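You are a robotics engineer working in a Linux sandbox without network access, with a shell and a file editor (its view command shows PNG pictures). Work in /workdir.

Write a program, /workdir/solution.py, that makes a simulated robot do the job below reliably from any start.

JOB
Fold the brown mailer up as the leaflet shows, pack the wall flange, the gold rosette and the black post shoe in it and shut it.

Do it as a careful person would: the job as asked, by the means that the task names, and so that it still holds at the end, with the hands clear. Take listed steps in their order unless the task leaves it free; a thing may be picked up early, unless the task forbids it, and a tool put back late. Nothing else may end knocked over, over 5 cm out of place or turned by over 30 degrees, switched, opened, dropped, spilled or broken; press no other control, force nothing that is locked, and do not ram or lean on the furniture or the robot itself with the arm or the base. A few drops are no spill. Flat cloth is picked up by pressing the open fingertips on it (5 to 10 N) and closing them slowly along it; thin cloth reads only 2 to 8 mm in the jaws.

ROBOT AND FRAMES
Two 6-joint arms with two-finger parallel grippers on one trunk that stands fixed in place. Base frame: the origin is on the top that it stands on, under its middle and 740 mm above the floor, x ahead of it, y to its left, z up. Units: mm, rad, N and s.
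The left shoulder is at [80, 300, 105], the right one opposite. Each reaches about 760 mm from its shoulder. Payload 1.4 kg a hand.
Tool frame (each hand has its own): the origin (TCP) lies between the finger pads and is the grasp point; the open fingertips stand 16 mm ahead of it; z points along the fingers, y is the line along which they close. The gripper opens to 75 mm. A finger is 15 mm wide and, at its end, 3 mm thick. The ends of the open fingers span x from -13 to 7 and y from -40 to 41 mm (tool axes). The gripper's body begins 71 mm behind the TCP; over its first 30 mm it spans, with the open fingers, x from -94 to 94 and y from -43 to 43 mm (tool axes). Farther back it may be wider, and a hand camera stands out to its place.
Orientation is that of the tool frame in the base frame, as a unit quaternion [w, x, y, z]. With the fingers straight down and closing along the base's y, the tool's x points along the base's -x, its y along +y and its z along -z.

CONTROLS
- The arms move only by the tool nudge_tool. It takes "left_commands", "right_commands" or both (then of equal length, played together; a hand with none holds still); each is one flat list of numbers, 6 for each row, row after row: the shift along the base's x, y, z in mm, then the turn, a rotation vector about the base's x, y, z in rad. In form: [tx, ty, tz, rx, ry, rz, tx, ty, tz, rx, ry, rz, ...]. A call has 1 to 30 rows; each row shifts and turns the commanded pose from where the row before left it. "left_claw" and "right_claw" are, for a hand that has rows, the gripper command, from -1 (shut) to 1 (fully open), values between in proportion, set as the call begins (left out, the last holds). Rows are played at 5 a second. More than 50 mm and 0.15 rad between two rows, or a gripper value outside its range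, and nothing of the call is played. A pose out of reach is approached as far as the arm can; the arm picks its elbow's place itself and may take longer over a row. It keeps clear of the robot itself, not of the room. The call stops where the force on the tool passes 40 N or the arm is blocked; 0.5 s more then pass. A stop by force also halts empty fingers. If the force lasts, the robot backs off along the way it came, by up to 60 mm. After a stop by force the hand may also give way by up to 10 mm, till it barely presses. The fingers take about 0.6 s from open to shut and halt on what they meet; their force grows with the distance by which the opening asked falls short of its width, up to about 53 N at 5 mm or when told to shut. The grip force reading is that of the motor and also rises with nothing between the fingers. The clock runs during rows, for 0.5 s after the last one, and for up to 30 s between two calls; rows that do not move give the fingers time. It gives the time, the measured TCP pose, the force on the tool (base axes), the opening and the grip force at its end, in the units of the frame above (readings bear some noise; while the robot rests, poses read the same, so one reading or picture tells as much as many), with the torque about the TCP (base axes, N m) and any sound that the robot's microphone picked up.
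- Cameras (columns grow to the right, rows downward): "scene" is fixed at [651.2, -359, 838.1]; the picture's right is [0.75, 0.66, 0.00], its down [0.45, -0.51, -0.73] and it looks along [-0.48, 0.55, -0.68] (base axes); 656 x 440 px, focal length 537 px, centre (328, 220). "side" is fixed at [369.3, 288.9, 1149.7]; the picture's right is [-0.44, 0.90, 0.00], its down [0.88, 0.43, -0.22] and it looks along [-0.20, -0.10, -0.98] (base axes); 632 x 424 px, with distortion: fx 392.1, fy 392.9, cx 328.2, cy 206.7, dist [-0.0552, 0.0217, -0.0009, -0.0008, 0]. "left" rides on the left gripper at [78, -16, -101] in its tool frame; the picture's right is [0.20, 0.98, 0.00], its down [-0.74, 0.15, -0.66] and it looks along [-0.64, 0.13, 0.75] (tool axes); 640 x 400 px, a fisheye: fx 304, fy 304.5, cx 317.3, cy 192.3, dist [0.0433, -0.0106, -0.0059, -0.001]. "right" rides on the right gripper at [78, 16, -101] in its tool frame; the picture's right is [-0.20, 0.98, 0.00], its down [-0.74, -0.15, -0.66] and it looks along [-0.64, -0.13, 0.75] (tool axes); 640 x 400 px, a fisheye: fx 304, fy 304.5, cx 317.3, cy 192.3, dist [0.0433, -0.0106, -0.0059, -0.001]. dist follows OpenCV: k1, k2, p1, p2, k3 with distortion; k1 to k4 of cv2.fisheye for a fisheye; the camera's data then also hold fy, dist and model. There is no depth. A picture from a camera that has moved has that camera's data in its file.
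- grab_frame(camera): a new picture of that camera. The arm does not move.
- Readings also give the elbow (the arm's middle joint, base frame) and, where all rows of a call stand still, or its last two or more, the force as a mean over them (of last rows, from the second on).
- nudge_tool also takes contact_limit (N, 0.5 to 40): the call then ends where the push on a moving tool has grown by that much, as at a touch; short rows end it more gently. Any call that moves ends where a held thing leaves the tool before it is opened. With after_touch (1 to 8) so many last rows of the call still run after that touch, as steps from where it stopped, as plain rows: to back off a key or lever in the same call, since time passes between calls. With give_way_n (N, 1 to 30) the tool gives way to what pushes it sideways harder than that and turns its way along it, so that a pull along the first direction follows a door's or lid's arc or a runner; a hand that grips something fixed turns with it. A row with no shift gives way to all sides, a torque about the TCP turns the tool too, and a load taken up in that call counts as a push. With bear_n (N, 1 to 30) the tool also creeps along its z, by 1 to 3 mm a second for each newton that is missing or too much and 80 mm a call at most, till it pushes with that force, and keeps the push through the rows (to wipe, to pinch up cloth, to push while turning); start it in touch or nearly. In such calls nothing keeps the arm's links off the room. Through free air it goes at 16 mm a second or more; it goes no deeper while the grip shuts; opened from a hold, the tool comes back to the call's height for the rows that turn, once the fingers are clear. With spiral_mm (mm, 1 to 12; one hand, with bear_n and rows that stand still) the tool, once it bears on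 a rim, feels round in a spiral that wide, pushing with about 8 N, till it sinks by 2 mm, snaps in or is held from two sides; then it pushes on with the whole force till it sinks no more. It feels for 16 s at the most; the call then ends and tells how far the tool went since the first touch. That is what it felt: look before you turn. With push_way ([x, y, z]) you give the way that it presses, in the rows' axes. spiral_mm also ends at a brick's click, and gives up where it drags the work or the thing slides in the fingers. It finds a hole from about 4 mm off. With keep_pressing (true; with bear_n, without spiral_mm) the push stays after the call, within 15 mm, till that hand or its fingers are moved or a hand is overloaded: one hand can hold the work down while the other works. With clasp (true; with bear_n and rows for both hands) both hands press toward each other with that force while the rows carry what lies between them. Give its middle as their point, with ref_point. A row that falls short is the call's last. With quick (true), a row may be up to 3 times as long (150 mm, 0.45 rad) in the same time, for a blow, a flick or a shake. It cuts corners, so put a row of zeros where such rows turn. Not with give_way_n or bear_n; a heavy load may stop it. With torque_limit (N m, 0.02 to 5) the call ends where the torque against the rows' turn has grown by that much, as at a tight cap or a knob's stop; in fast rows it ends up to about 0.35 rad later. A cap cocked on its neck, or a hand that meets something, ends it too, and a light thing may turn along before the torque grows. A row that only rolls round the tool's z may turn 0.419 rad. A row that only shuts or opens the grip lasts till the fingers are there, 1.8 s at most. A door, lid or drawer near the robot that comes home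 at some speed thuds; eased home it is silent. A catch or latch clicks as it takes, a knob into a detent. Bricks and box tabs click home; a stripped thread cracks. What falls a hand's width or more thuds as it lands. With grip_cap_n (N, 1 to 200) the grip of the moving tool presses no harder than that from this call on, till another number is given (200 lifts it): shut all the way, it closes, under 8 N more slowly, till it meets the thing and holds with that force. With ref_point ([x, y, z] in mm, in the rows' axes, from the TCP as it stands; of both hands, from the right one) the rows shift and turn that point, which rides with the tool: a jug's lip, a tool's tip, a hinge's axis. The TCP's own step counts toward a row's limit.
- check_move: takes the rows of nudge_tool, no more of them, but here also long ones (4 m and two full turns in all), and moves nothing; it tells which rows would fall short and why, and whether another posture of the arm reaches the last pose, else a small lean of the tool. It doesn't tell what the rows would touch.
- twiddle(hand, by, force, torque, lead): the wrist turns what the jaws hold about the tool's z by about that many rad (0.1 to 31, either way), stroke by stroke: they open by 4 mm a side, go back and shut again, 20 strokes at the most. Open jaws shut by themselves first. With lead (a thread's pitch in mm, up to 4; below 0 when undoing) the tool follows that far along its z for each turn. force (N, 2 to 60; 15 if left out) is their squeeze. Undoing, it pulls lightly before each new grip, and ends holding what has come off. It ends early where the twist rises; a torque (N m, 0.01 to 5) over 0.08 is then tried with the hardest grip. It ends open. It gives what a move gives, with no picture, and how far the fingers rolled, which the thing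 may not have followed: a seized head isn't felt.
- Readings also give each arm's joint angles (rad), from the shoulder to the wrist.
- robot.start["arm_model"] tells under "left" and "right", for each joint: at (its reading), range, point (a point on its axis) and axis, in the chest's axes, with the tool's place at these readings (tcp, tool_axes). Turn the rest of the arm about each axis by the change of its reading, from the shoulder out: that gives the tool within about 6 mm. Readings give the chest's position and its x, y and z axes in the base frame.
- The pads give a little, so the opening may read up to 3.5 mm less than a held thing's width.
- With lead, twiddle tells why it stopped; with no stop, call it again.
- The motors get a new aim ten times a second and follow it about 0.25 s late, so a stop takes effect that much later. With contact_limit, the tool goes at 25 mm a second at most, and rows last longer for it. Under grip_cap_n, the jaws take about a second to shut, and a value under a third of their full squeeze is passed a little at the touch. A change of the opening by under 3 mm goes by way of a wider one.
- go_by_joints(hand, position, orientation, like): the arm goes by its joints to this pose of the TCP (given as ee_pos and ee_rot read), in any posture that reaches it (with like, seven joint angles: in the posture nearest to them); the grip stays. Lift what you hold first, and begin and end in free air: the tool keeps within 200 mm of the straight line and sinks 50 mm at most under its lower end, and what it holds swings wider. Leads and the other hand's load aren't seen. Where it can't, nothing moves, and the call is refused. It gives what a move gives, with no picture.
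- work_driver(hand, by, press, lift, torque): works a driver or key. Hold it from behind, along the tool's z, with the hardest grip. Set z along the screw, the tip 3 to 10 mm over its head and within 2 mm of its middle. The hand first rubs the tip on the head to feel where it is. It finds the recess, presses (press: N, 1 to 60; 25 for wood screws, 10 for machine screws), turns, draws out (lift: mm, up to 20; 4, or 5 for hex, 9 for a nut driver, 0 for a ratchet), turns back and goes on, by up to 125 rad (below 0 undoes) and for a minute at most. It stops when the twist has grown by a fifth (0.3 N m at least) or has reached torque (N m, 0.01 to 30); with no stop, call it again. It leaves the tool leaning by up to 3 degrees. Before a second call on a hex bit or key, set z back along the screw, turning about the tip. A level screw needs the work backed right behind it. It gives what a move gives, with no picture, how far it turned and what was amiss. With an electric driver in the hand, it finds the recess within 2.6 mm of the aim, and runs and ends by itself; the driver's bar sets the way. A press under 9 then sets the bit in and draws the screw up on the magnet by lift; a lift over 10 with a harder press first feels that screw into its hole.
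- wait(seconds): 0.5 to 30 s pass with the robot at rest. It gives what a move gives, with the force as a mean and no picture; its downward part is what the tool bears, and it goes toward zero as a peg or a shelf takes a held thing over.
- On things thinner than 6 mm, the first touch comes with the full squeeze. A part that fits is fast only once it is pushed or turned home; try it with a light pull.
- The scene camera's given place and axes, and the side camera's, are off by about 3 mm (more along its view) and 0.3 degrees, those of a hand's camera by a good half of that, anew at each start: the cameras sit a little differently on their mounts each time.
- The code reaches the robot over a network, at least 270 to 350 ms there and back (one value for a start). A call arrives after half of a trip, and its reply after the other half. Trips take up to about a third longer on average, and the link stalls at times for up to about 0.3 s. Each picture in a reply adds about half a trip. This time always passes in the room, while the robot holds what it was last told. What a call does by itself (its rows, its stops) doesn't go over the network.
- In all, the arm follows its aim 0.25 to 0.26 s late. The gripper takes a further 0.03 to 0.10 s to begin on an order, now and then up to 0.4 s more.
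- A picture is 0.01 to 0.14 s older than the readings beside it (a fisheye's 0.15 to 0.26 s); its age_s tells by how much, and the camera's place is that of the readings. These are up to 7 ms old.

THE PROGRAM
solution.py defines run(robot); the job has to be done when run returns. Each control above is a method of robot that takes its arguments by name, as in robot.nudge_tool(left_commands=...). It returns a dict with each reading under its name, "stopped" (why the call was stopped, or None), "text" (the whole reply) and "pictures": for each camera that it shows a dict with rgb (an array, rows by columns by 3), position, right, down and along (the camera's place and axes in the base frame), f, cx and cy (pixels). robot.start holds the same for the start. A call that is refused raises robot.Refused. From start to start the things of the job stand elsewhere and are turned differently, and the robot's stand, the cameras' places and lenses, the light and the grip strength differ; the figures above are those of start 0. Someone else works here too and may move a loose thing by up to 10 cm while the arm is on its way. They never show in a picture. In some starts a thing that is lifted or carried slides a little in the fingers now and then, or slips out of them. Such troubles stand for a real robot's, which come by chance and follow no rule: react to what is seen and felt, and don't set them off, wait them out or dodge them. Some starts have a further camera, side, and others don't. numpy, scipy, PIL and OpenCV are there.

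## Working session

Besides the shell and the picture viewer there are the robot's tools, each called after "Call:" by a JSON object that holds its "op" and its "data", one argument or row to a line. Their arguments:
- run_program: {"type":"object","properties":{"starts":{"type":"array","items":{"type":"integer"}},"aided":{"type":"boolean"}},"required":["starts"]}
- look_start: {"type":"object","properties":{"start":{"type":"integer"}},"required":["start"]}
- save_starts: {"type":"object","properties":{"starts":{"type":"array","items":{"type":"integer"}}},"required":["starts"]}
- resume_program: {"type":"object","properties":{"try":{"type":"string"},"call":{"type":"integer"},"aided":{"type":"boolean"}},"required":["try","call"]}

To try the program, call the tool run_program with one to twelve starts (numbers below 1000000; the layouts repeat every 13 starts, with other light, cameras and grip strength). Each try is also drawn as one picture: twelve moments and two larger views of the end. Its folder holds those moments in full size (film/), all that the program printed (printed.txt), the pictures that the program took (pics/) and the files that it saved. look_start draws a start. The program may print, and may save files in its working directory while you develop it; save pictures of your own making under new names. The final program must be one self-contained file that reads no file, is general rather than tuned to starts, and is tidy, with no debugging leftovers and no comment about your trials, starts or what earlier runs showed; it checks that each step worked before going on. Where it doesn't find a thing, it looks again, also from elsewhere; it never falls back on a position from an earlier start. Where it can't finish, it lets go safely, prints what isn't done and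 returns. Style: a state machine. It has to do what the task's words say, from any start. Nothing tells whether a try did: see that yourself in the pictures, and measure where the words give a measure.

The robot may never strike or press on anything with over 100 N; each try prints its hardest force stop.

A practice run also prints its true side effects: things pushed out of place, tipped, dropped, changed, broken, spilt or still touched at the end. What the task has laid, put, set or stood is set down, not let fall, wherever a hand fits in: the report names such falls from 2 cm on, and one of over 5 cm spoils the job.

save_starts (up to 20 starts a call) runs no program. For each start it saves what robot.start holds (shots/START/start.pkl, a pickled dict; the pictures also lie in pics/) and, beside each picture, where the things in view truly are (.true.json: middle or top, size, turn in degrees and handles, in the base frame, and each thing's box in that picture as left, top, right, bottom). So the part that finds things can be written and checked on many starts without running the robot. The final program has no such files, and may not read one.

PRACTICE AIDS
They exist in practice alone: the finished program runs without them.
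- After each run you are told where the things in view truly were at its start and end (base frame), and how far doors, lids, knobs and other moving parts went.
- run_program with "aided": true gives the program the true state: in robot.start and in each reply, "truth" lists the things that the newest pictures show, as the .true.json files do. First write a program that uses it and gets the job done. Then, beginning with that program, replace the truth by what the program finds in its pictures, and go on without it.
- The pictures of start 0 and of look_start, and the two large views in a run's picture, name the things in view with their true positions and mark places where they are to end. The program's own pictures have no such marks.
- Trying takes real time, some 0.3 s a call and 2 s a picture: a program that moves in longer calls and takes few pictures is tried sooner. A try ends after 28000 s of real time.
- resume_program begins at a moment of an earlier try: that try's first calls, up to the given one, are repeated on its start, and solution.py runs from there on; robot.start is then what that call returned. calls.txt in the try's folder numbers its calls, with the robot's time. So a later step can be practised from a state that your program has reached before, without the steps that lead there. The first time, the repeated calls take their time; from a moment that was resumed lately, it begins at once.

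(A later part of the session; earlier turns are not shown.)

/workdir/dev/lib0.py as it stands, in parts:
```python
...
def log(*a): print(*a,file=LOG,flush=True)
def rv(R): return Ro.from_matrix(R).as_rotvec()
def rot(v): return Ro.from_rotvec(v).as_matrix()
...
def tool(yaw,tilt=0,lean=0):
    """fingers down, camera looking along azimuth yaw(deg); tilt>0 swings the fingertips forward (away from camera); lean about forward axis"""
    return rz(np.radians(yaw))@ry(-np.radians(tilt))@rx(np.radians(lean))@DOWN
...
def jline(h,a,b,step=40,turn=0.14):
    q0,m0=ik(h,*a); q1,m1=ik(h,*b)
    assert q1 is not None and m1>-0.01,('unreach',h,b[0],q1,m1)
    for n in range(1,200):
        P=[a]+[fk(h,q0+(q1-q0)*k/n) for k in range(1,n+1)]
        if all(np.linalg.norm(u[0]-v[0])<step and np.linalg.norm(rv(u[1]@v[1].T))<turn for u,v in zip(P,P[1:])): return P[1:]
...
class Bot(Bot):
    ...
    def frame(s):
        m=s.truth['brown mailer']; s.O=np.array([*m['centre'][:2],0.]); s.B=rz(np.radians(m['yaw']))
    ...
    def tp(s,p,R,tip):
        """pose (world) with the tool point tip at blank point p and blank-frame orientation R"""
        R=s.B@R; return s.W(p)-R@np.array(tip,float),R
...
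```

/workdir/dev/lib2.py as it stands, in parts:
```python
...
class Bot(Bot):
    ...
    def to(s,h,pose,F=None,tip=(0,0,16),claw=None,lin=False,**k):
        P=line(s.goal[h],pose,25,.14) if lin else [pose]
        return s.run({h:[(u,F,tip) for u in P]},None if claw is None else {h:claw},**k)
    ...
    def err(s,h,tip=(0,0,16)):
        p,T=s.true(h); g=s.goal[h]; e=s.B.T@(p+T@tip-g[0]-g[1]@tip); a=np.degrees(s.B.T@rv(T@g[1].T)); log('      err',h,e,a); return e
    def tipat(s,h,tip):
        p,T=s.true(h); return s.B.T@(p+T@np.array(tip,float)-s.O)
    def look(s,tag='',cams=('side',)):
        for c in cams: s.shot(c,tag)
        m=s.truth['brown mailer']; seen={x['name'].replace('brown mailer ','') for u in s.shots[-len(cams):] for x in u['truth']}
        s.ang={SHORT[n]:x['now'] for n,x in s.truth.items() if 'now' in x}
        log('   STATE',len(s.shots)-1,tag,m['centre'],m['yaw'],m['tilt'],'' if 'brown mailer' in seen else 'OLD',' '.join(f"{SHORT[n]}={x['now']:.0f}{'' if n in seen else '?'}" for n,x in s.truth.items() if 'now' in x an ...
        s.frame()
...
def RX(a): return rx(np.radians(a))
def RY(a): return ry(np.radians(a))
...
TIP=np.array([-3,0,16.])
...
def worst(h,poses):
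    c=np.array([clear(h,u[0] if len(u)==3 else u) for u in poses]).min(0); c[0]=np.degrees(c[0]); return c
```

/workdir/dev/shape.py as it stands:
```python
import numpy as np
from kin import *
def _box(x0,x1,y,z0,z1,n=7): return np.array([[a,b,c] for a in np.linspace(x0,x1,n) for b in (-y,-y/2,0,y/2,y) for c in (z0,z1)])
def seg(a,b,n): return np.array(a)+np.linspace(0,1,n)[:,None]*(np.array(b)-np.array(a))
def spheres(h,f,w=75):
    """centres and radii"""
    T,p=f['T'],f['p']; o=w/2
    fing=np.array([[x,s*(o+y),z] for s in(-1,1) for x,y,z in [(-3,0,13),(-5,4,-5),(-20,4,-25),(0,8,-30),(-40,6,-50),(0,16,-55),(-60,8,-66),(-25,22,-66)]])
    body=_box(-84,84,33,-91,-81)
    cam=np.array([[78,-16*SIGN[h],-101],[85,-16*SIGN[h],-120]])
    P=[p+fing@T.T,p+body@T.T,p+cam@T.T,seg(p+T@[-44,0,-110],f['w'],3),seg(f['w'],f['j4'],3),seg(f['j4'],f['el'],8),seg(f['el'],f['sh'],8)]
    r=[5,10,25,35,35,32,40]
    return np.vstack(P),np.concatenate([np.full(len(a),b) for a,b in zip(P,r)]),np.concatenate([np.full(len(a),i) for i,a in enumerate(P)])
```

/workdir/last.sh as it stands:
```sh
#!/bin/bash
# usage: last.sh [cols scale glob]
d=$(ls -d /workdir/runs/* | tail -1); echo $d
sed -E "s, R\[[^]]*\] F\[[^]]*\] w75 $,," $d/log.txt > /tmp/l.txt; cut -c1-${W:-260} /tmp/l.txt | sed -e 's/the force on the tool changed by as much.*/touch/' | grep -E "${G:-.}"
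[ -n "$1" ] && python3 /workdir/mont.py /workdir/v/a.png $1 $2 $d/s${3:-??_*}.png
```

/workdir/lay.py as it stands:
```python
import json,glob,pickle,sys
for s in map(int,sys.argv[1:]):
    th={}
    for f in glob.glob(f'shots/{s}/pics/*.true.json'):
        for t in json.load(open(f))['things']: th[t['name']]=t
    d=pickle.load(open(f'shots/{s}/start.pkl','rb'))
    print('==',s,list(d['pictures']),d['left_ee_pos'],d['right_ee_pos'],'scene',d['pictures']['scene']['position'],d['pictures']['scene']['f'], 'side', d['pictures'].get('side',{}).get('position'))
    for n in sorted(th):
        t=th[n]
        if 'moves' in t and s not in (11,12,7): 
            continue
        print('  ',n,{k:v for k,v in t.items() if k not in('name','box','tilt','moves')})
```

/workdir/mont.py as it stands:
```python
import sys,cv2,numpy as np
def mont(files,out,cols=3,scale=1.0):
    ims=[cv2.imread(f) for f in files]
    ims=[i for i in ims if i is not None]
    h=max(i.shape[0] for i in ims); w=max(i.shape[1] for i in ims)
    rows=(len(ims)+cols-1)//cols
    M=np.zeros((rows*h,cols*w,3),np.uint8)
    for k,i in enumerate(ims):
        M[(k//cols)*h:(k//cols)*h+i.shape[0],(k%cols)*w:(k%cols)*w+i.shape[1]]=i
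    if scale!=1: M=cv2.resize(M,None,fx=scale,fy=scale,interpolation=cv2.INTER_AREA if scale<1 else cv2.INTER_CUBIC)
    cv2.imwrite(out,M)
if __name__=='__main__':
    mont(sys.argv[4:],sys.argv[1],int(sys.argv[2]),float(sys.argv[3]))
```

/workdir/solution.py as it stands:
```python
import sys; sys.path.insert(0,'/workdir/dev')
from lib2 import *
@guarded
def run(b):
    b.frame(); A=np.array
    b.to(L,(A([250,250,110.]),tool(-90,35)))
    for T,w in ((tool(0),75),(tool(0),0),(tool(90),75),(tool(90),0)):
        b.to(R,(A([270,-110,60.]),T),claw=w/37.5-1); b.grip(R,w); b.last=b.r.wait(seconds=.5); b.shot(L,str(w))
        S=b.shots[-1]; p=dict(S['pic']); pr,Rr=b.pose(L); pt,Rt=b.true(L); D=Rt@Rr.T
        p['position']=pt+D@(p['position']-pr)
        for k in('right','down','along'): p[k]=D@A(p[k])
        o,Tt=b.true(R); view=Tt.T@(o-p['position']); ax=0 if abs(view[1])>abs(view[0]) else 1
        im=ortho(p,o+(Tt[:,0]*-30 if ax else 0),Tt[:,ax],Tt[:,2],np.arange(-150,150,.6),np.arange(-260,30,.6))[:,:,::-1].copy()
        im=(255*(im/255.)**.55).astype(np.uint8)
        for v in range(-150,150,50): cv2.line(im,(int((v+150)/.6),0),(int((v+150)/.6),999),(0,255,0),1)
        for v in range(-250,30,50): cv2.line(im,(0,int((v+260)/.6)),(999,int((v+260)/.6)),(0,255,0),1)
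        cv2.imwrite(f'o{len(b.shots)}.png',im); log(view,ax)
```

View /workdir/v/a.png

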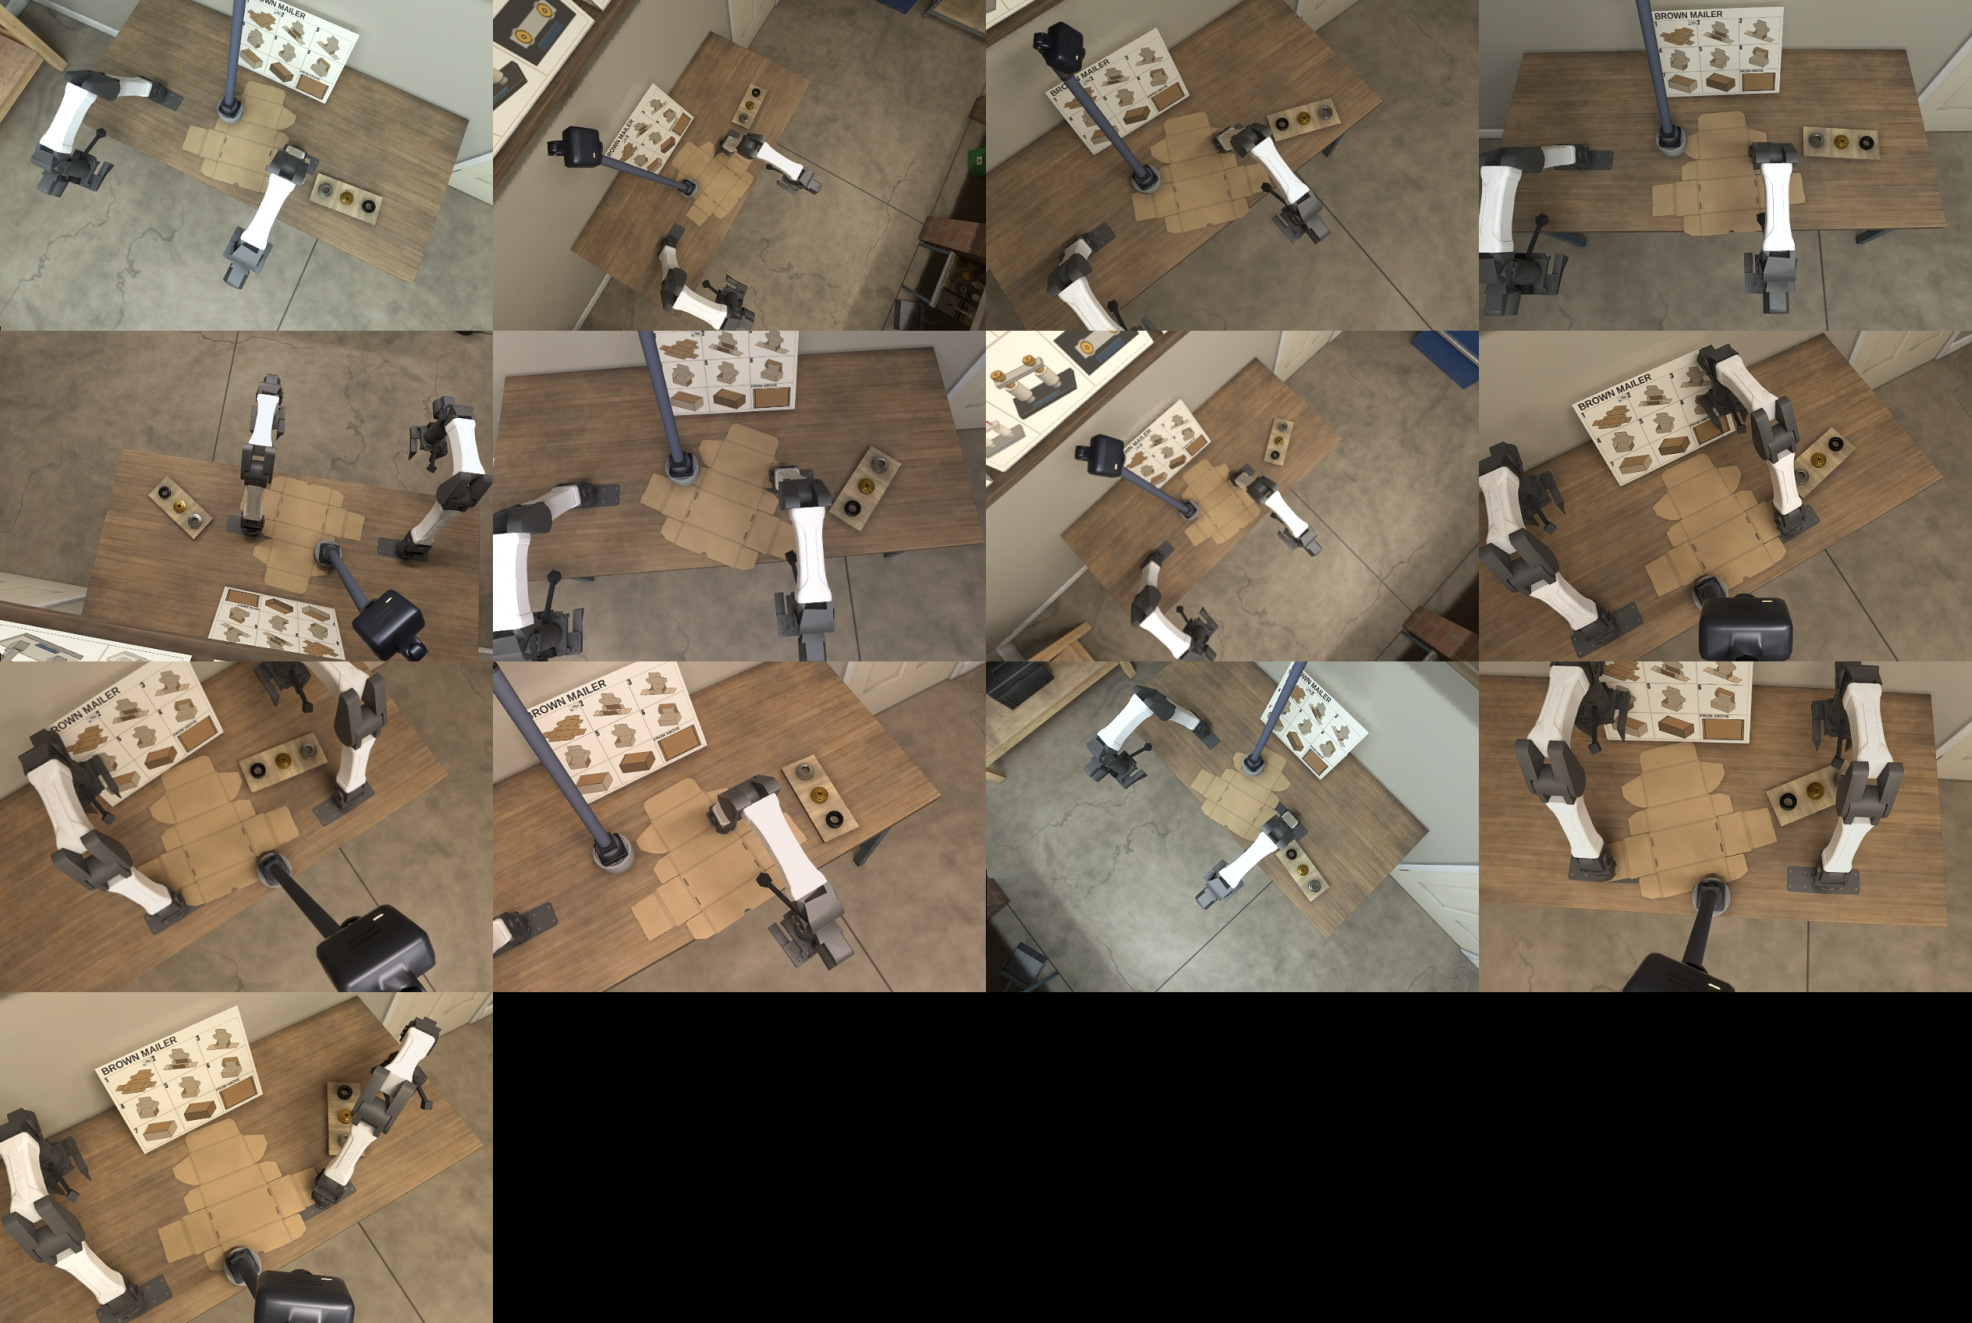

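```bash
cd /workdir; python3 - <<'E'
import cv2
a=cv2.imread('shots/11/pics/000_left.png'); b=cv2.imread('shots/7/pics/000_left.png'); c=cv2.imread('shots/8/pics/000_left.png'); d=cv2.imread('shots/12/pics/000_left.png')
import numpy as np
cv2.imwrite('v/a.png',np.vstack([np.hstack([a,b]),np.hstack([c,d])]))
E
python3 lay.py 0 1 2 3 4 5 6 7 8 9 10 11 12 | grep -E "==|mailer \{|board|leaflet" | cut -c1-200
```

```text
== 0 ['scene', 'right', 'left', 'side'] [394.0, 296.4, 113.1] [398.3, -296.9, 118.9] scene [ 651.2 -359.   838.1] 537.0 side [ 369.3  288.9 1149.7]
   brown mailer {'centre': [130.0, 130.0, 2.0], 'size': [196.0, 113.0, 3.0], 'yaw': 99.0, 'foot_top_z': [0.0, 3.0]}
   order board {'centre': [122.0, 546.0, 8.0], 'size': [110.0, 260.0, 15.0], 'yaw': 5.0, 'foot_top_z': [0.0, 15.0]}
== 1 ['scene', 'right', 'left', 'side'] [399.4, 296.2, 102.9] [400.1, -295.8, 119.7] scene [ 311.3 -456.1  940.5] 350.9 side [ 290.7  138.8 1180.9]
   brown mailer {'centre': [143.0, 98.0, 2.0], 'size': [196.0, 113.0, 3.0], 'yaw': 81.0, 'foot_top_z': [0.0, 3.0]}
== 2 ['scene', 'right', 'left', 'side'] [397.9, 296.2, 112.2] [398.7, -296.3, 118.8] scene [ 923.8 1534.1 1039. ] 604.4 side [ 520.5   15.5 1478.9]
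   brown mailer {'centre': [150.0, 129.0, 2.0], 'size': [196.0, 113.0, 3.0], 'yaw': 65.0, 'foot_top_z': [0.0, 3.0]}
   order board {'centre': [169.0, 593.0, 8.0], 'size': [110.0, 260.0, 15.0], 'yaw': 158.0, 'foot_top_z': [0.0, 15.0]}
== 3 ['scene', 'right', 'left', 'side'] [397.6, 296.2, 112.5] [398.1, -296.5, 119.1] scene [ 399.3 -413.8  942.3] 488.7 side [ 512.7  209.2 1115.4]
   brown mailer {'centre': [183.0, 190.0, 2.0], 'size': [196.0, 113.0, 3.0], 'yaw': 95.0, 'foot_top_z': [0.0, 3.0]}
== 4 ['scene', 'right', 'left', 'side'] [397.2, 296.2, 110.9] [398.7, -295.6, 117.6] scene [ 619.7 1290.4  850.5] 604.4 side [ -53.2  266.5 1193.6]
   brown mailer {'centre': [144.0, 111.0, 2.0], 'size': [196.0, 113.0, 3.0], 'yaw': 84.0, 'foot_top_z': [0.0, 3.0]}
== 5 ['scene', 'right', 'left', 'side'] [398.7, 296.8, 106.6] [399.2, -296.1, 116.7] scene [ 652.8 -396.5  801.8] 540.2 side [ 432.9  168.7 1128.1]
   brown mailer {'centre': [152.0, 105.0, 2.0], 'size': [196.0, 113.0, 3.0], 'yaw': 64.0, 'foot_top_z': [0.0, 3.0]}
   order board {'centre': [101.0, 552.0, 8.0], 'size': [110.0, 260.0, 15.0], 'yaw': -129.0, 'foot_top_z': [0.0, 15.0]}
== 6 ['scene', 'right', 'left', 'side'] [397.3, 296.5, 112.2] [398.4, -296.3, 119.2] scene [536.3 919.3 804.3] 604.4 side [ 221.1  171.4 1210.8]
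   brown mailer {'centre': [136.0, 138.0, 2.0], 'size': [196.0, 113.0, 3.0], 'yaw': 83.0, 'foot_top_z': [0.0, 3.0]}
== 7 ['scene', 'right', 'left', 'side'] [396.7, 296.9, 112.0] [398.2, -296.7, 118.9] scene [-845.8  933.4 1062.4] 604.4 side [-123.8   -8.8 1098. ]
   brown mailer {'centre': [115.0, -113.0, 2.0], 'size': [196.0, 113.0, 3.0], 'yaw': -91.0, 'foot_top_z': [0.0, 3.0]}
   leaflet {'centre': [532.0, -117.0, 133.0], 'size': [420.0, 193.0, 265.0], 'yaw': -90.0, 'foot_top_z': [0.0, 265.0]}
   order board {'centre': [199.0, -502.0, 8.0], 'size': [110.0, 260.0, 15.0], 'yaw': -167.0, 'foot_top_z': [0.0, 15.0]}
== 8 ['scene', 'right', 'left', 'side'] [397.4, 296.0, 128.4] [396.8, -296.4, 126.2] scene [-1251.2 -1824.   1535. ] 604.4 side [   9.7   56.9 1005. ]
   brown mailer {'centre': [136.0, 109.0, 2.0], 'size': [196.0, 113.0, 3.0], 'yaw': -100.0, 'foot_top_z': [0.0, 3.0]}
   leaflet {'centre': [538.0, 112.0, 133.0], 'size': [420.0, 193.0, 265.0], 'yaw': -87.0, 'foot_top_z': [0.0, 265.0]}
   order board {'centre': [266.0, -207.0, 8.0], 'size': [110.0, 260.0, 15.0], 'yaw': -10.0, 'foot_top_z': [0.0, 15.0]}
== 9 ['scene', 'right', 'left', 'side'] [394.8, 296.0, 110.5] [400.9, -296.0, 117.3] scene [ 701.8 -460.1  695.2] 604.4 side [ 518.6  115.1 1082. ]
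   brown mailer {'centre': [184.0, 225.0, 2.0], 'size': [196.0, 113.0, 3.0], 'yaw': 94.0, 'foot_top_z': [0.0, 3.0]}
== 10 ['scene', 'right', 'left', 'side'] [397.4, 296.0, 112.8] [397.9, -296.6, 119.9] scene [ 536.6 -346.   915.4] 475.1 side [ 341.7  287.3 1130.2]
   brown mailer {'centre': [169.0, 93.0, 2.0], 'size': [196.0, 113.0, 3.0], 'yaw': 106.0, 'foot_top_z': [0.0, 3.0]}
   order board {'centre': [171.0, 502.0, 8.0], 'size': [110.0, 260.0, 15.0], 'yaw': 173.0, 'foot_top_z': [0.0, 15.0]}
== 11 ['scene', 'right', 'left', 'side'] [398.9, 296.5, 115.4] [396.2, -296.8, 122.4] scene [-299.2 -528.8  741.1] 601.6 side [ -29.5  -64.5 1042.9]
   brown mailer {'centre': [140.0, 79.0, 2.0], 'size': [196.0, 113.0, 3.0], 'yaw': -74.0, 'foot_top_z': [0.0, 3.0]}
   leaflet {'centre': [540.0, 131.0, 133.0], 'size': [420.0, 193.0, 265.0], 'yaw': -89.0, 'foot_top_z': [0.0, 265.0]}
   order board {'centre': [307.0, -273.0, 8.0], 'size': [110.0, 260.0, 15.0], 'yaw': 25.0, 'foot_top_z': [0.0, 15.0]}
== 12 ['scene', 'right', 'left', 'side'] [398.2, 296.2, 112.2] [188.4, -630.1, 117.2] scene [-243.   499.3  759.5] 526.7 side [-105.1   21.  1094.7]
   brown mailer {'centre': [132.0, -75.0, 2.0], 'size': [196.0, 113.0, 3.0], 'yaw': -97.0, 'foot_top_z': [0.0, 3.0]}
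   leaflet {'centre': [540.0, -106.0, 133.0], 'size': [420.0, 193.0, 265.0], 'yaw': -89.0, 'foot_top_z': [0.0, 265.0]}
   order board {'centre': [243.0, -500.0, 8.0], 'size': [110.0, 260.0, 15.0], 'yaw': -122.0, 'foot_top_z': [0.0, 15.0]}
```

View /workdir/v/a.png

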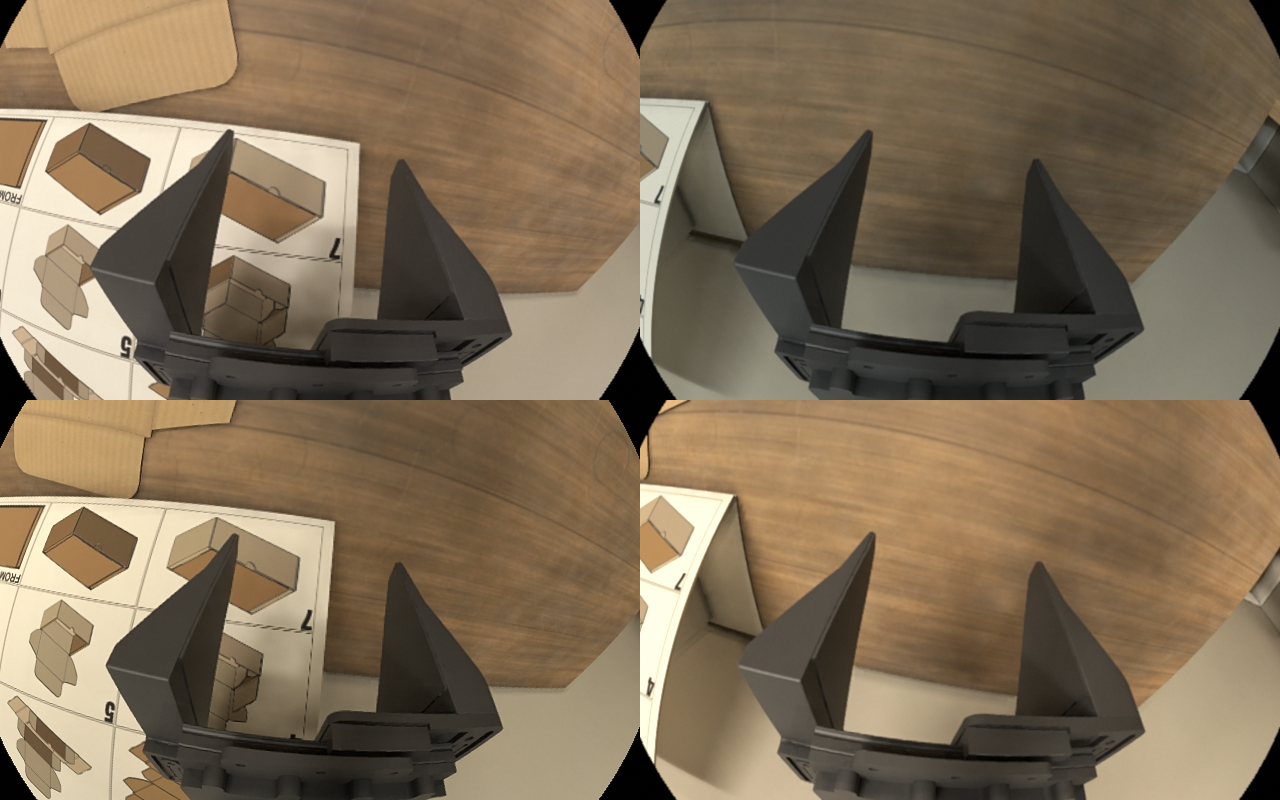

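```bash
cd /workdir; cat > dev/t9.py <<'E'
from lib2 import *
print('radial range of fingertip for tilt (pos: fingertips outward), yaw of flare rel. to outward')
for yaw in (0,90):
  for tilt in (-30,-20,-10,0,20,40,60,80):
    s=f'yaw{yaw:3d} tilt{tilt:4d} '
    for z in (0,40,80,120,160,200):
        T=RY(-tilt)@tool(yaw)
        ok=[r for r in range(40,760,5) if ik('left',np.array([60+r,300,z])-T@TIP,T)[1]>0.05 and (np.array([r,0,z])-T@TIP-T@[44,0,166.3])[0]>0]
        s+=f' z{z}:{(ok[0],ok[-1]) if ok else None}'
    print(s)
for lean in (20,40,60):
    s=f'sideways {lean} '
    for z in (0,40,80,120,160,200):
        T=RX(lean)@tool(0)
        ok=[r for r in range(40,760,5) if ik('left',np.array([60+r,300,z])-T@TIP,T)[1]>0.05]
        s+=f' z{z}:{(ok[0],ok[-1]) if ok else None}'
    print(s)
E
cd dev; python3 t9.py; cat ../runs/022_start1/solution.py 2>/dev/null | head -60; ls ../runs/022_start1
```

```text
radial range of fingertip for tilt (pos: fingertips outward), yaw of flare rel. to outward
yaw  0 tilt -30  z0:(40, 275) z40:(40, 225) z80:None z120:None z160:None z200:None
yaw  0 tilt -20  z0:(40, 340) z40:(40, 300) z80:(60, 220) z120:None z160:None z200:None
yaw  0 tilt -10  z0:(40, 405) z40:(40, 375) z80:(50, 325) z120:None z160:None z200:None
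yaw  0 tilt   0  z0:(40, 465) z40:(40, 440) z80:(50, 405) z120:(105, 350) z160:None z200:None
yaw  0 tilt  20  z0:(40, 560) z40:(40, 545) z80:(50, 530) z120:(75, 505) z160:(105, 475) z200:(160, 420)
yaw  0 tilt  40  z0:(125, 655) z40:(105, 640) z80:(90, 630) z120:(90, 610) z160:(90, 585) z200:(90, 560)
yaw  0 tilt  60  z0:(300, 730) z40:(200, 725) z80:(185, 715) z120:(160, 705) z160:(140, 685) z200:(140, 665)
yaw  0 tilt  80  z0:(435, 755) z40:(365, 755) z80:(345, 755) z120:(245, 755) z160:(230, 755) z200:(200, 745)
yaw 90 tilt -30  z0:(40, 285) z40:(40, 215) z80:None z120:None z160:None z200:None
yaw 90 tilt -20  z0:(40, 365) z40:(40, 315) z80:(160, 190) z120:None z160:None z200:None
yaw 90 tilt -10  z0:(40, 440) z40:(40, 405) z80:(95, 350) z120:None z160:None z200:None
yaw 90 tilt   0  z0:(40, 505) z40:(40, 480) z80:(80, 445) z120:(140, 390) z160:None z200:None
yaw 90 tilt  20  z0:(65, 600) z40:(70, 590) z80:(85, 570) z120:(105, 550) z160:(135, 525) z200:(175, 480)
yaw 90 tilt  40  z0:(120, 690) z40:(120, 680) z80:(125, 670) z120:(130, 650) z160:(140, 630) z200:(150, 605)
yaw 90 tilt  60  z0:(335, 755) z40:(160, 750) z80:(160, 745) z120:(160, 735) z160:(165, 720) z200:(170, 705)
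yaw 90 tilt  80  z0:(495, 755) z40:(440, 755) z80:(365, 755) z120:(180, 755) z160:(180, 755) z200:(185, 755)
sideways 20  z0:(40, 460) z40:(40, 435) z80:(65, 400) z120:(135, 335) z160:None z200:None
sideways 40  z0:(40, 435) z40:(40, 410) z80:(110, 360) z120:None z160:None z200:None
sideways 60  z0:(40, 355) z40:(40, 290) z80:None z120:None z160:None z200:None
import sys; sys.path.insert(0,'/workdir/dev')
from lib2 import *
@guarded
def run(b):
    b.look(); h=L
    T0=tool(180); X=-40
    def g(phi,r=60,F=None,dz=0,tilt=0):
        A=RX(-(phi-90)); return b.tp(np.array([X,-56.5,1.5+dz])+A@[0,0,r],A@tool(180,tilt),TIP),F,(0,0,16)
    b.grip(h,0,5,grip_cap_n=15); b.look('closed'); b.shot(h,'closed'); log(b.tipat(h,TIP))
    b.run({h:line(b.true(h),g(80,46)[0],n=10)}); b.err(h); b.look('grip'); b.shot(h,'grip')
    b.grip(h,0,3,grip_cap_n=200); b.look('hard')
    if b.w(h)>5 or b.ang['F']<60: return
    b.run({h:[g(105,50)]}); b.run({h:[g(80,50)]})
    b.grip(h,50); b.look('free'); b.run({h:[g(80,35)]}); b.grip(h,0,3); b.run({h:[g(85,38)]}); b.look()
    p,T=b.goal[h]; b.to(h,(p+[220,30,0]-b.O,T),lin=True); b.run({h:[(b.goal[h][0]-[0,0,3],T)]}); b.grip(h,40);b.look('moved'); b.run({h:[g(80,35)]}); b.grip(h,0,3)
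    last=80
    for a,t in ((120,0),(120,0),(120,25),(150,0),(150,25)):
        n=a*.68-5
        P=[g(x,37,[0,0,-2]) for x in np.linspace(last,a,6)]; Q=[g(x,37) for x in np.linspace(a,n,6)]
        if t: b.run({h:P}); b.look(f'held{a}',('scene',)); b.r.wait(seconds=t); b.err(h); b.run({h:Q})
        else: b.run({h:P+[P[-1]]*2+Q})
        last=n; b.grip(h,40); b.look('free',('scene',)); b.r.wait(seconds=20);  b.look('free20',('scene',)); b.run({h:[g(n,37)]}); b.grip(h,0,3)
    for a in (70,50):
        b.run({h:[g(x,37) for x in np.linspace(last,a,8)]}); b.look('back',('scene',));b.run({h:[g(80,37)]}); b.grip(h,60); b.look('free',('scene',)); b.grip(h,0,3); last=80
calls.pkl
calls.txt
film
film.png
log.txt
pics
printed.txt
s00_side_.png
s01_side_closed.png
s02_left_closed.png
s03_side_grip.png
s04_left_grip.png
s05_side_hard.png
s06_side_free.png
s07_side_.png
s08_side_moved.png
s09_scene_free.png
s10_scene_free20.png
s11_scene_free.png
s12_scene_free20.png
s13_scene_held120.png
s14_scene_free.png
s15_scene_free20.png
s16_scene_free.png
s17_scene_free20.png
s18_scene_held150.png
s19_scene_free.png
s20_scene_free20.png
s21_scene_back.png
s22_scene_free.png
s23_scene_stop.png
s24_side_stop.png
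shots.pkl
solution.py
```

```bash
cd /workdir; cat > solution.py <<'E'
import sys; sys.path.insert(0,'/workdir/dev')
from lib2 import *
A=np.array
def best(b,h,opts):
    m=[worst(h,o) for o in opts]; i=int(np.argmax([u[0] for u in m])); log('   opts',h,[u.round() for u in m],i); return opts[i]
def hold(b,h,p,F=12,yaws=(0,90,180,270)):
    o=best(b,h,[[b.tp([*p,60],tool(y),TIP),b.tp([*p,3],tool(y),TIP)] for y in yaws])
    b.to(h,o[0],claw=0.2); b.to(h,o[1],lin=True); b.to(h,o[1],F=[0,0,-F]); log('   hold',b.tipat(h,TIP))
def flap(b,h,hinge,out,Ln,end,N=4,r=37,tag=''):
    e=A([*out,0.]); z=A([0,0,1.]); H=A([*hinge,1.5]); opts=[]
    for s in (1,-1):
        yaw=np.degrees(np.arctan2(e[1],e[0]))-90*s; ax=np.cross(z,e)
        T=rot(ax*np.radians(5))@tool(yaw); tip=A([-3,37.5*s,16])
        assert (T@[0,s,0])@e>.9
        def g(x,zz,fe=0,fz=0): return b.tp(H+e*x+z*zz,T,tip),b.B@(e*fe+z*fz),tip
        P=[g(Ln+7,40),g(Ln+7,2),g(Ln+7,-1.5,0,-3),g(Ln,-1.5,-N,-3),g(Ln,-1.5,-N,-1)]
        for a in np.radians(np.arange(5,51,7.5)):
            c,n=np.cos(a),np.sin(a); k=N*min(1,(1-a)*2.5); P.append(g(Ln*c+1.5*n,Ln*n-1.5*c,-k*c-n,-k*n+c))
        for a in np.radians([60,75,90]): P.append(g(Ln*np.cos(a)+1.5,r,-1.5,0))
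        for a in np.radians(np.linspace(105,end,4)):
            c,n=np.cos(a),np.sin(a); P.append(g(r*c+1.5*n,r*n-1.5*c,-2*n,2*c))
        P.append(g(r*c+5,Ln+15))
        opts.append(P)
    P=best(b,h,opts)
    b.run({h:P[:1]},{h:1}); b.run({h:P[1:3]}); b.err(h,P[0][2]); b.run({h:P[3:5]}); b.err(h,P[0][2]); b.look(tag+'edge',(h,))
    b.run({h:P[5:9]}); b.err(h,P[0][2]); b.look(tag+'27',(h,)); b.run({h:P[9:15]}); b.err(h,P[0][2]); b.look(tag+'90',(h,))
    b.run({h:P[15:-1]}); b.err(h,P[0][2]); b.r.wait(seconds=4); b.look(tag+'end',(h,)); b.run({h:P[-1:]}); b.look(tag+'free',(h,'side'))
@guarded
def run(b):
    b.frame()
    b.to(R,(A([300,-330,120.]),tool(0)))
    hold(b,R,(80,0))
    flap(b,L,(-95,85),(-1,0),52,150,tag='LBe')
    flap(b,L,(-87,192),(-1,0),62,170,r=50,tag='Lw')
    flap(b,L,(-176,0),(-1,0),69,165,r=55,tag='Li')
E
```

```text
(no output)
```

Call:
{"op": "run_program", "data": {
  "starts": [12],
  "aided": true
}}

```text
start 12: the program ran to its end; ended at 9 s after 5 calls; force stops 0; side effects: none; picture: runs/024_start12/film.png
truly, at the start (base frame, mm): brown mailer middle [132.0, -75.0, 2.0], turned -97.0 degrees; wall flange middle [171.0, -455.0, 24.0], turned -122.0 degrees; brown mailer inside top [136.0, -76.0, 3.0], turned -97.0 degrees; gold rosette middle [243.0, -500.0, 24.0], turned -122.0 degrees; black post shoe middle [315.0, -545.0, 23.0], turned -122.0 degrees; order board middle [243.0, -500.0, 8.0], turned -122.0 degrees; brown mailer left lid wing middle [326.0, 16.0, 2.0], turned to 0.0 degrees (shut 90.0, open 0.0); brown mailer left inner wall middle [157.0, 134.0, 2.0], turned to 0.0 degrees (shut 90.0, open 0.0); brown mailer left back ear middle [236.0, 33.0, 2.0], turned to 0.0 degrees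 (shut 90.0, open 0.0); brown mailer left wall top middle [152.0, 96.0, 2.0], turned to 0.0 degrees (shut 90.0, open 0.0); brown mailer left outer wall middle [148.0, 58.0, 2.0], turned to -0.0 degrees (shut 90.0, open 0.0); brown mailer right inner wall middle [108.0, -285.0, 2.0], turned to 0.0 degrees (shut 90.0, open 0.0); brown mailer right wall top middle [112.0, -247.0, 2.0], turned to 0.0 degrees (shut 90.0, open 0.0); brown mailer lid middle [314.0, -97.0, 2.0], turned to -0.0 degrees (shut 90.0, open 0.0); brown mailer tuck flap middle [400.0, -107.0, 2.0], turned to -0.0 degrees (shut 90.0, open 0.0); leaflet middle [540.0, -106.0, 133.0], turned -89.0 degrees
truly, at the end (base frame, mm): brown mailer middle [132.0, -75.0, 2.0], turned -97.0 degrees; wall flange middle [171.0, -455.0, 24.0], turned -122.0 degrees; brown mailer inside top [136.0, -76.0, 3.0], turned -97.0 degrees; gold rosette middle [243.0, -500.0, 24.0], turned -122.0 degrees; black post shoe middle [315.0, -545.0, 23.0], turned -122.0 degrees; brown mailer right outer wall middle [117.0, -209.0, 2.0], turned to -0.0 degrees (shut 90.0, open 0.0); brown mailer right wall top middle [112.0, -247.0, 2.0], turned to 0.0 degrees (shut 90.0, open 0.0); brown mailer right front ear middle [28.0, -184.0, 2.0], turned to -0.0 degrees (shut 90.0, open 0.0); brown mailer right back ear middle [208.0, -205.0, 2.0], turned to 0.0 degrees (shut 90.0, open 0.0); brown mailer front wall middle [41.0, -65.0, 2.0], turned to 0.0 degrees (shut 90.0, open 0.0); brown mailer back wall middle [224.0, -86.0, 2.0], turned to -0.0 degrees (shut 90.0, open 0.0); brown mailer right inner wall middle [108.0, -285.0, 2.0], turned to 0.0 degrees (shut 90.0, open 0.0); brown mailer right lid wing middle [300.0, -209.0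, 2.0], turned to 0.0 degrees (shut 90.0, open 0.0); brown mailer lid middle [314.0, -97.0, 2.0], turned to -0.0 degrees (shut 90.0, open 0.0); brown mailer left outer wall middle [148.0, 58.0, 2.0], turned to -0.0 degrees (shut 90.0, open 0.0); brown mailer left front ear middle [56.0, 54.0, 2.0], turned to -0.0 degrees (shut 90.0, open 0.0)
truly, parts that move: brown mailer left lid wing turns from 90 (shut) to 0 (open) degrees: 0 at the start, 0 to 0 on the way, 0 at the end; brown mailer left inner wall turns from 90 (shut) to 0 (open) degrees: 0 at the start, 0 to 0 on the way, 0 at the end; brown mailer left back ear turns from 90 (shut) to 0 (open) degrees: 0 at the start, 0 to 0 on the way, 0 at the end; brown mailer left wall top turns from 90 (shut) to 0 (open) degrees: 0 at the start, 0 to 0 on the way, 0 at the end; brown mailer left outer wall turns from 90 (shut) to 0 (open) degrees: -0 at the start, -0 to -0 on the way, -0 at the end; brown mailer right inner wall turns from 90 (shut) to 0 (open) degrees: 0 at the start, 0 to 0 on the way, 0 at the end; brown mailer right wall top turns from 90 (shut) to 0 (open) degrees: 0 at the start, 0 to 0 on the way, 0 at the end; brown mailer lid turns from 90 (shut) to 0 (open) degrees: -0 at the start, -0 to -0 on the way, -0 at the end
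```

```bash
cd /workdir; ./last.sh 4 0.6
```

```text
/workdir/runs/024_start12
1/1
   opts right [array([-40.,  89.,  62.,  65.]), array([ 20.,  88., 102.,  65.]), array([22., 70., 46., 65.]), array([17., 70., 90., 65.])] 2
2/2 R[ 124.  -160.6   78.9] F[0 2 1] w45 
3/3 R[ 123.3 -160.9   45.5] F[1 0 0] w45 {'right hand out of reach, approached as far as the arm can': "row 2 (row 2: the arm would meet the robot's body; short by 5.0 mm and 0.0 rad)"}
STOP short [32, 8]
   STATE 1 stop [132.0, -75.0, 2.0] -97.0 0  
```

```bash
cd /workdir; cp solution.py dev/e24.py; grep -l check_move runs/*/solution.py; cat $(grep -l check_move runs/*/solution.py | tail -1); d=$(dirname $(grep -l check_move runs/*/solution.py | tail -1)); head -c 1500 $d/log.txt
```

```text
runs/002_start11/solution.py
runs/018_start1/solution.py
import sys; sys.path.insert(0,'/workdir/dev')
from lib2 import *
import re
def run(robot):
    b=Bot(robot); b.frame(); rng=np.random.default_rng(0); out=[]
    def probe(h,p,T,d,other):
        c=b.cmd[h]
        try: P=jline(h,c,(p,T),150,.7)
        except AssertionError: return
        if len(P)>8: return
        n0=len(P); P+=[(p+d*k,T) for k in range(1,31-n0)]
        rows=[]
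        for u in P: rows+=list(u[0]-c[0])+list(rv(u[1]@c[1].T)); c=u
        try: r=robot.check_move(**{h+'_commands':[float(x) for x in rows]})
        except robot.Refused as e: log('ref',e); return
        if len(out)<3: log(r['text'])
        out.append((h,P,n0,r['text'],other)); return 1
    h=L; b.to(R,(np.array([200,-520,140.]),tool(-55,20))); b.to(L,(np.array([330,200,120.]),tool(-20,10)))
    while len(out)<350:
        az=rng.uniform(-.3,1.3); u=np.array([np.cos(az),np.sin(az),0]); T=tool(rng.uniform(-180,180),rng.uniform(-60,60),rng.uniform(-50,50))
        p=u*rng.uniform(230,330)+[0,0,rng.uniform(20,200)]
        if min(ik(h,p-u*k,T)[1] for k in (0,80,160))<.03: continue
        probe(h,p,T,-u*10,None)
    for po in (([250,-80,40],tool(0)),([250,-80,40],tool(90,20)),([250,-80,40],tool(-90,-20)),([220,-60,60],tool(0,0,30))):
        b.to(R,(np.array(po[0],float)+[0,0,30],po[1])); n=len(out); o=b.cmd[R]
        while len(out)<n+70:
            az=rng.uniform(.6,2.2); u=np.array([np.cos(az),np.sin(az),0]); T=tool(rng.uniform(-180,180),rng.uniform(-45,45),rng.uniform(-45,45))
            p=o[0]+u*rng.uniform(260,300)+[0,0,rng.uniform(-40,80)]
            if min(ik(h,p-u*k,T)[1] for k in (0,80,160))<.03: continue
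            probe(h,p,T,-u*10,o)
    pickle.dump(out,open('guard.pkl','wb'))
1 L[399.5 296.  102.8] F[ 1 -1  0] w75 R[ 194.6 -535.   146.1] F[ 1 -2  1] w75 
2 L[330.2 197.7 122.9] F[ 1 -1  1] w75 R[ 194.6 -535.4  146.1] F[0 0 0] w75 
left hand would fall short: row 11, 12, 13, 14, 15, 16, 17, 18, 19, 20, 21, 22, 23, 24, 25, 26, 27, 28, 29, 30 (row 11: the arm would meet the robot's body; short by 10.0 mm and 0.0 rad; no clear posture reaches the last pose from here)
left hand would fall short: row 14, 15, 16, 17, 18, 19, 20, 21, 22, 23, 24, 25, 26, 27, 28, 29, 30 (row 14: the arm would meet the robot's body; short by 11.0 mm and 0.0 rad; no clear posture reaches the last pose from here)
left hand would fall short: row 2, 3, 4, 5, 6, 7, 8, 9, 10, 11, 12, 13, 14, 15, 16, 17, 18, 19, 20, 21, 22, 23, 24, 25, 26, 27, 28, 29, 30 (row 2: the arm would meet the robot's body; short by 108.0 mm and 0.227 rad; no clear posture reaches the last pose from here)
3 L[329.3 198.9 123.2] F[ 1 -1  0] w75 R[245.8 -59.   71.7] F[ 0 -1  0] w75 
4 L[329.2 198.6 123.3] F[0 1 0] w75 R[244.3 -62.7  75.1] F[1 0 1] w75 
!! IK right 22 [248.1 -67.2  79.6] (array([ 0.6, -0.2,  2.4,  0.7,  1.3,  2.2]), -0.18555091629269826)
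5 L[329.2 198.6 123.4] F[0 0 0] w75 R[240.6 -62.8  79.4] F[ 1  0 -1] w75 {'right hand out of reach, approached as far as the arm can': 'row 22 (row 22: joint 6 at its end (1 is at the shoulder); short by 2.0 mm and 0.07 rad)'}
6 L[329.3 198.6 123.5] F[0 1 0] w75 R[216.4 -47.   98.6] F[1 1 0] w75 
```

```bash
cd /workdir; cat > solution.py <<'E'
import sys; sys.path.insert(0,'/workdir/dev')
from lib2 import *
import re
def run(robot):
    b=Bot(robot); b.frame(); rng=np.random.default_rng(1); out=[]
    def probe(h,p,T,d,other):
        c=b.cmd[h]
        try: P=jline(h,c,(p,T),150,.7)
        except AssertionError: return
        if len(P)>8: return
        n0=len(P); P+=[(p+d*k,T) for k in range(1,31-n0)]
        rows=[]
        for u in P: rows+=list(u[0]-c[0])+list(rv(u[1]@c[1].T)); c=u
        try: r=robot.check_move(**{h+'_commands':[float(x) for x in rows]})
        except robot.Refused as e: log('ref',e); return
        out.append((h,P,n0,r['text'],other)); return 1
    h=L; b.to(R,(np.array([200,-520,140.]),tool(-55,20))); b.to(L,(np.array([330,200,120.]),tool(-20,10)))
    while len(out)<300:
        az=rng.uniform(-1.2,.8); u=np.array([np.cos(az),np.sin(az),0]); T=tool(rng.uniform(-180,180),rng.uniform(-50,50),rng.uniform(-40,40))
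        p=u*rng.uniform(230,260)+[60,300,rng.uniform(15,160)]
        if min(ik(h,p-u*k,T)[1] for k in (0,60,120))<.03: continue
        probe(h,p,T,-u*8,None)
    b.to(R,(np.array([300,-250,120.]),tool(10,10)))
    for po in (([250,-100,70],tool(45,0)),([250,-100,70],tool(0,35)),([250,-90,70],tool(90,20)),([280,-100,70],tool(-30,0,20))):
        b.to(R,(np.array(po[0],float),po[1])); n=len(out); o=b.cmd[R]
        while len(out)<n+90:
            az=rng.uniform(.6,2.2); u=np.array([np.cos(az),np.sin(az),0]); T=tool(rng.uniform(-180,180),rng.uniform(-45,45),rng.uniform(-35,35))
            p=o[0]+u*rng.uniform(260,280)+[0,0,rng.uniform(-50,60)]
            if min(ik(h,p-u*k,T)[1] for k in (0,80,160))<.03: continue
            probe(h,p,T,-u*9,o)
    pickle.dump(out,open('guard.pkl','wb'))
E
```

```text
(no output)
```

Call:
{"op": "run_program", "data": {
  "starts": [12],
  "aided": true
}}

```text
start 12: the program ran to its end; ended at 266 s after 667 calls; force stops 0; side effects: none; picture: runs/025_start12/film.png
truly, at the start (base frame, mm): brown mailer middle [132.0, -75.0, 2.0], turned -97.0 degrees; wall flange middle [171.0, -455.0, 24.0], turned -122.0 degrees; brown mailer inside top [136.0, -76.0, 3.0], turned -97.0 degrees; gold rosette middle [243.0, -500.0, 24.0], turned -122.0 degrees; black post shoe middle [315.0, -545.0, 23.0], turned -122.0 degrees; order board middle [243.0, -500.0, 8.0], turned -122.0 degrees; brown mailer left lid wing middle [326.0, 16.0, 2.0], turned to 0.0 degrees (shut 90.0, open 0.0); brown mailer left inner wall middle [157.0, 134.0, 2.0], turned to 0.0 degrees (shut 90.0, open 0.0); brown mailer left back ear middle [236.0, 33.0, 2.0], turned to 0.0 degrees (shut 90.0, open 0.0); brown mailer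 left wall top middle [152.0, 96.0, 2.0], turned to 0.0 degrees (shut 90.0, open 0.0); brown mailer left outer wall middle [148.0, 58.0, 2.0], turned to -0.0 degrees (shut 90.0, open 0.0); brown mailer right inner wall middle [108.0, -285.0, 2.0], turned to 0.0 degrees (shut 90.0, open 0.0); brown mailer right wall top middle [112.0, -247.0, 2.0], turned to 0.0 degrees (shut 90.0, open 0.0); brown mailer lid middle [314.0, -97.0, 2.0], turned to -0.0 degrees (shut 90.0, open 0.0); brown mailer tuck flap middle [400.0, -107.0, 2.0], turned to -0.0 degrees (shut 90.0, open 0.0); leaflet middle [540.0, -106.0, 133.0], turned -89.0 degrees
truly, at the end (base frame, mm): brown mailer middle [132.0, -75.0, 2.0], turned -97.0 degrees; wall flange middle [171.0, -455.0, 24.0], turned -122.0 degrees; brown mailer inside top [136.0, -76.0, 3.0], turned -97.0 degrees; gold rosette middle [243.0, -500.0, 24.0], turned -122.0 degrees; black post shoe middle [315.0, -545.0, 23.0], turned -122.0 degrees; brown mailer lid middle [314.0, -97.0, 2.0], turned to -0.0 degrees (shut 90.0, open 0.0); brown mailer back wall middle [224.0, -86.0, 2.0], turned to -0.0 degrees (shut 90.0, open 0.0); brown mailer right lid wing middle [300.0, -209.0, 2.0], turned to 0.0 degrees (shut 90.0, open 0.0); brown mailer tuck flap middle [400.0, -107.0, 2.0], turned to -0.0 degrees (shut 90.0, open 0.0); brown mailer left lid wing middle [326.0, 16.0, 2.0], turned to 0.0 degrees (shut 90.0, open 0.0); brown mailer right back ear middle [208.0, -205.0, 2.0], turned to 0.0 degrees (shut 90.0, open 0.0); brown mailer left back ear middle [236.0, 33.0, 2.0], turned to 0.0 degrees (shut 90.0, open 0.0); brown mailer right outer wall middle [117.0, -209.0, 2.0], turned to -0.0 degrees (shut 90.0, open 0.0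); brown mailer left outer wall middle [148.0, 58.0, 2.0], turned to -0.0 degrees (shut 90.0, open 0.0); brown mailer left inner wall middle [157.0, 134.0, 2.0], turned to 0.0 degrees (shut 90.0, open 0.0); brown mailer right wall top middle [112.0, -247.0, 2.0], turned to 0.0 degrees (shut 90.0, open 0.0)
truly, parts that move: brown mailer left lid wing turns from 90 (shut) to 0 (open) degrees: 0 at the start, 0 to 0 on the way, 0 at the end; brown mailer left inner wall turns from 90 (shut) to 0 (open) degrees: 0 at the start, 0 to 0 on the way, 0 at the end; brown mailer left back ear turns from 90 (shut) to 0 (open) degrees: 0 at the start, 0 to 0 on the way, 0 at the end; brown mailer left wall top turns from 90 (shut) to 0 (open) degrees: 0 at the start, 0 to 0 on the way, 0 at the end; brown mailer left outer wall turns from 90 (shut) to 0 (open) degrees: -0 at the start, -0 to -0 on the way, -0 at the end; brown mailer right inner wall turns from 90 (shut) to 0 (open) degrees: 0 at the start, 0 to 0 on the way, 0 at the end; brown mailer right wall top turns from 90 (shut) to 0 (open) degrees: 0 at the start, 0 to 0 on the way, 0 at the end; brown mailer lid turns from 90 (shut) to 0 (open) degrees: -0 at the start, -0 to -0 on the way, -0 at the end
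```

```bash
cd /workdir; ./last.sh; cat > dev/g1.py <<'E'
from lib2 import *
import re,collections
D=[]
for f in ('018_start1','025_start12'):
    D+=pickle.load(open(f'/workdir/runs/{f}/guard.pkl','rb'))
C=collections.Counter(); S=[]
for h,P,n0,t,o in D:
    m=re.search(r'\(row (\d+): ([^;]*); short by ([\d.]+) mm and ([\d.]+)',t)
    if not m: C['none']+=1; continue
    k=int(m[1]); C[m[2],k>n0,o is None]+=1
    if k>n0 and 'meet' in m[2]:
        a,c=P[k-2],P[k-1]; L_=np.linalg.norm(c[0]-a[0]); p=c[0]+(a[0]-c[0])*min(1,float(m[3])/L_)*.75
        q,_=ik(h,p,c[1])
        if q is not None: S.append((q,None if o is None else ik('right',*o)[0],m[2],[ik(h,*u)[0] for u in P[n0:k-2:3]],float(m[3])))
print(C,len(S)); pickle.dump(S,open('guardS.pkl','wb'))
print(collections.Counter(round(s[4]) for s in S))
E
cd dev; python3 g1.py
```

```text
/workdir/runs/025_start12
1/1
2/2 L[330.1 201.4 125.1] F[2 0 2] w75 
3/3
4/4
5/5
6/6
7/7
Counter({("the arm would meet the robot's body", True, True): 546, ('the arm would meet the other arm', True, False): 442, 'none': 100, ("the arm would meet the robot's body", False, False): 76, ("the arm would meet the robot's body", False, True): 59, ('joint 4 at its end (1 is at the shoulder)', True, True): 21, ('joint 6 at its end (1 is at the shoulder)', True, True): 16, ('the arm would meet the other arm', False, False): 13, ('joint 6 at its end (1 is at the shoulder)', True, False): 10, ('joint 4 at its end (1 is at the shoulder)', True, False): 5, ('joint 3, 6 at its end (1 is at the shoulder)', True, True): 1, ("the arm would meet the robot's body", True, False): 1}) 989
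Counter({5: 118, 7: 115, 6: 111, 10: 110, 4: 106, 8: 106, 9: 104, 11: 91, 12: 58, 3: 47, 13: 23})
```

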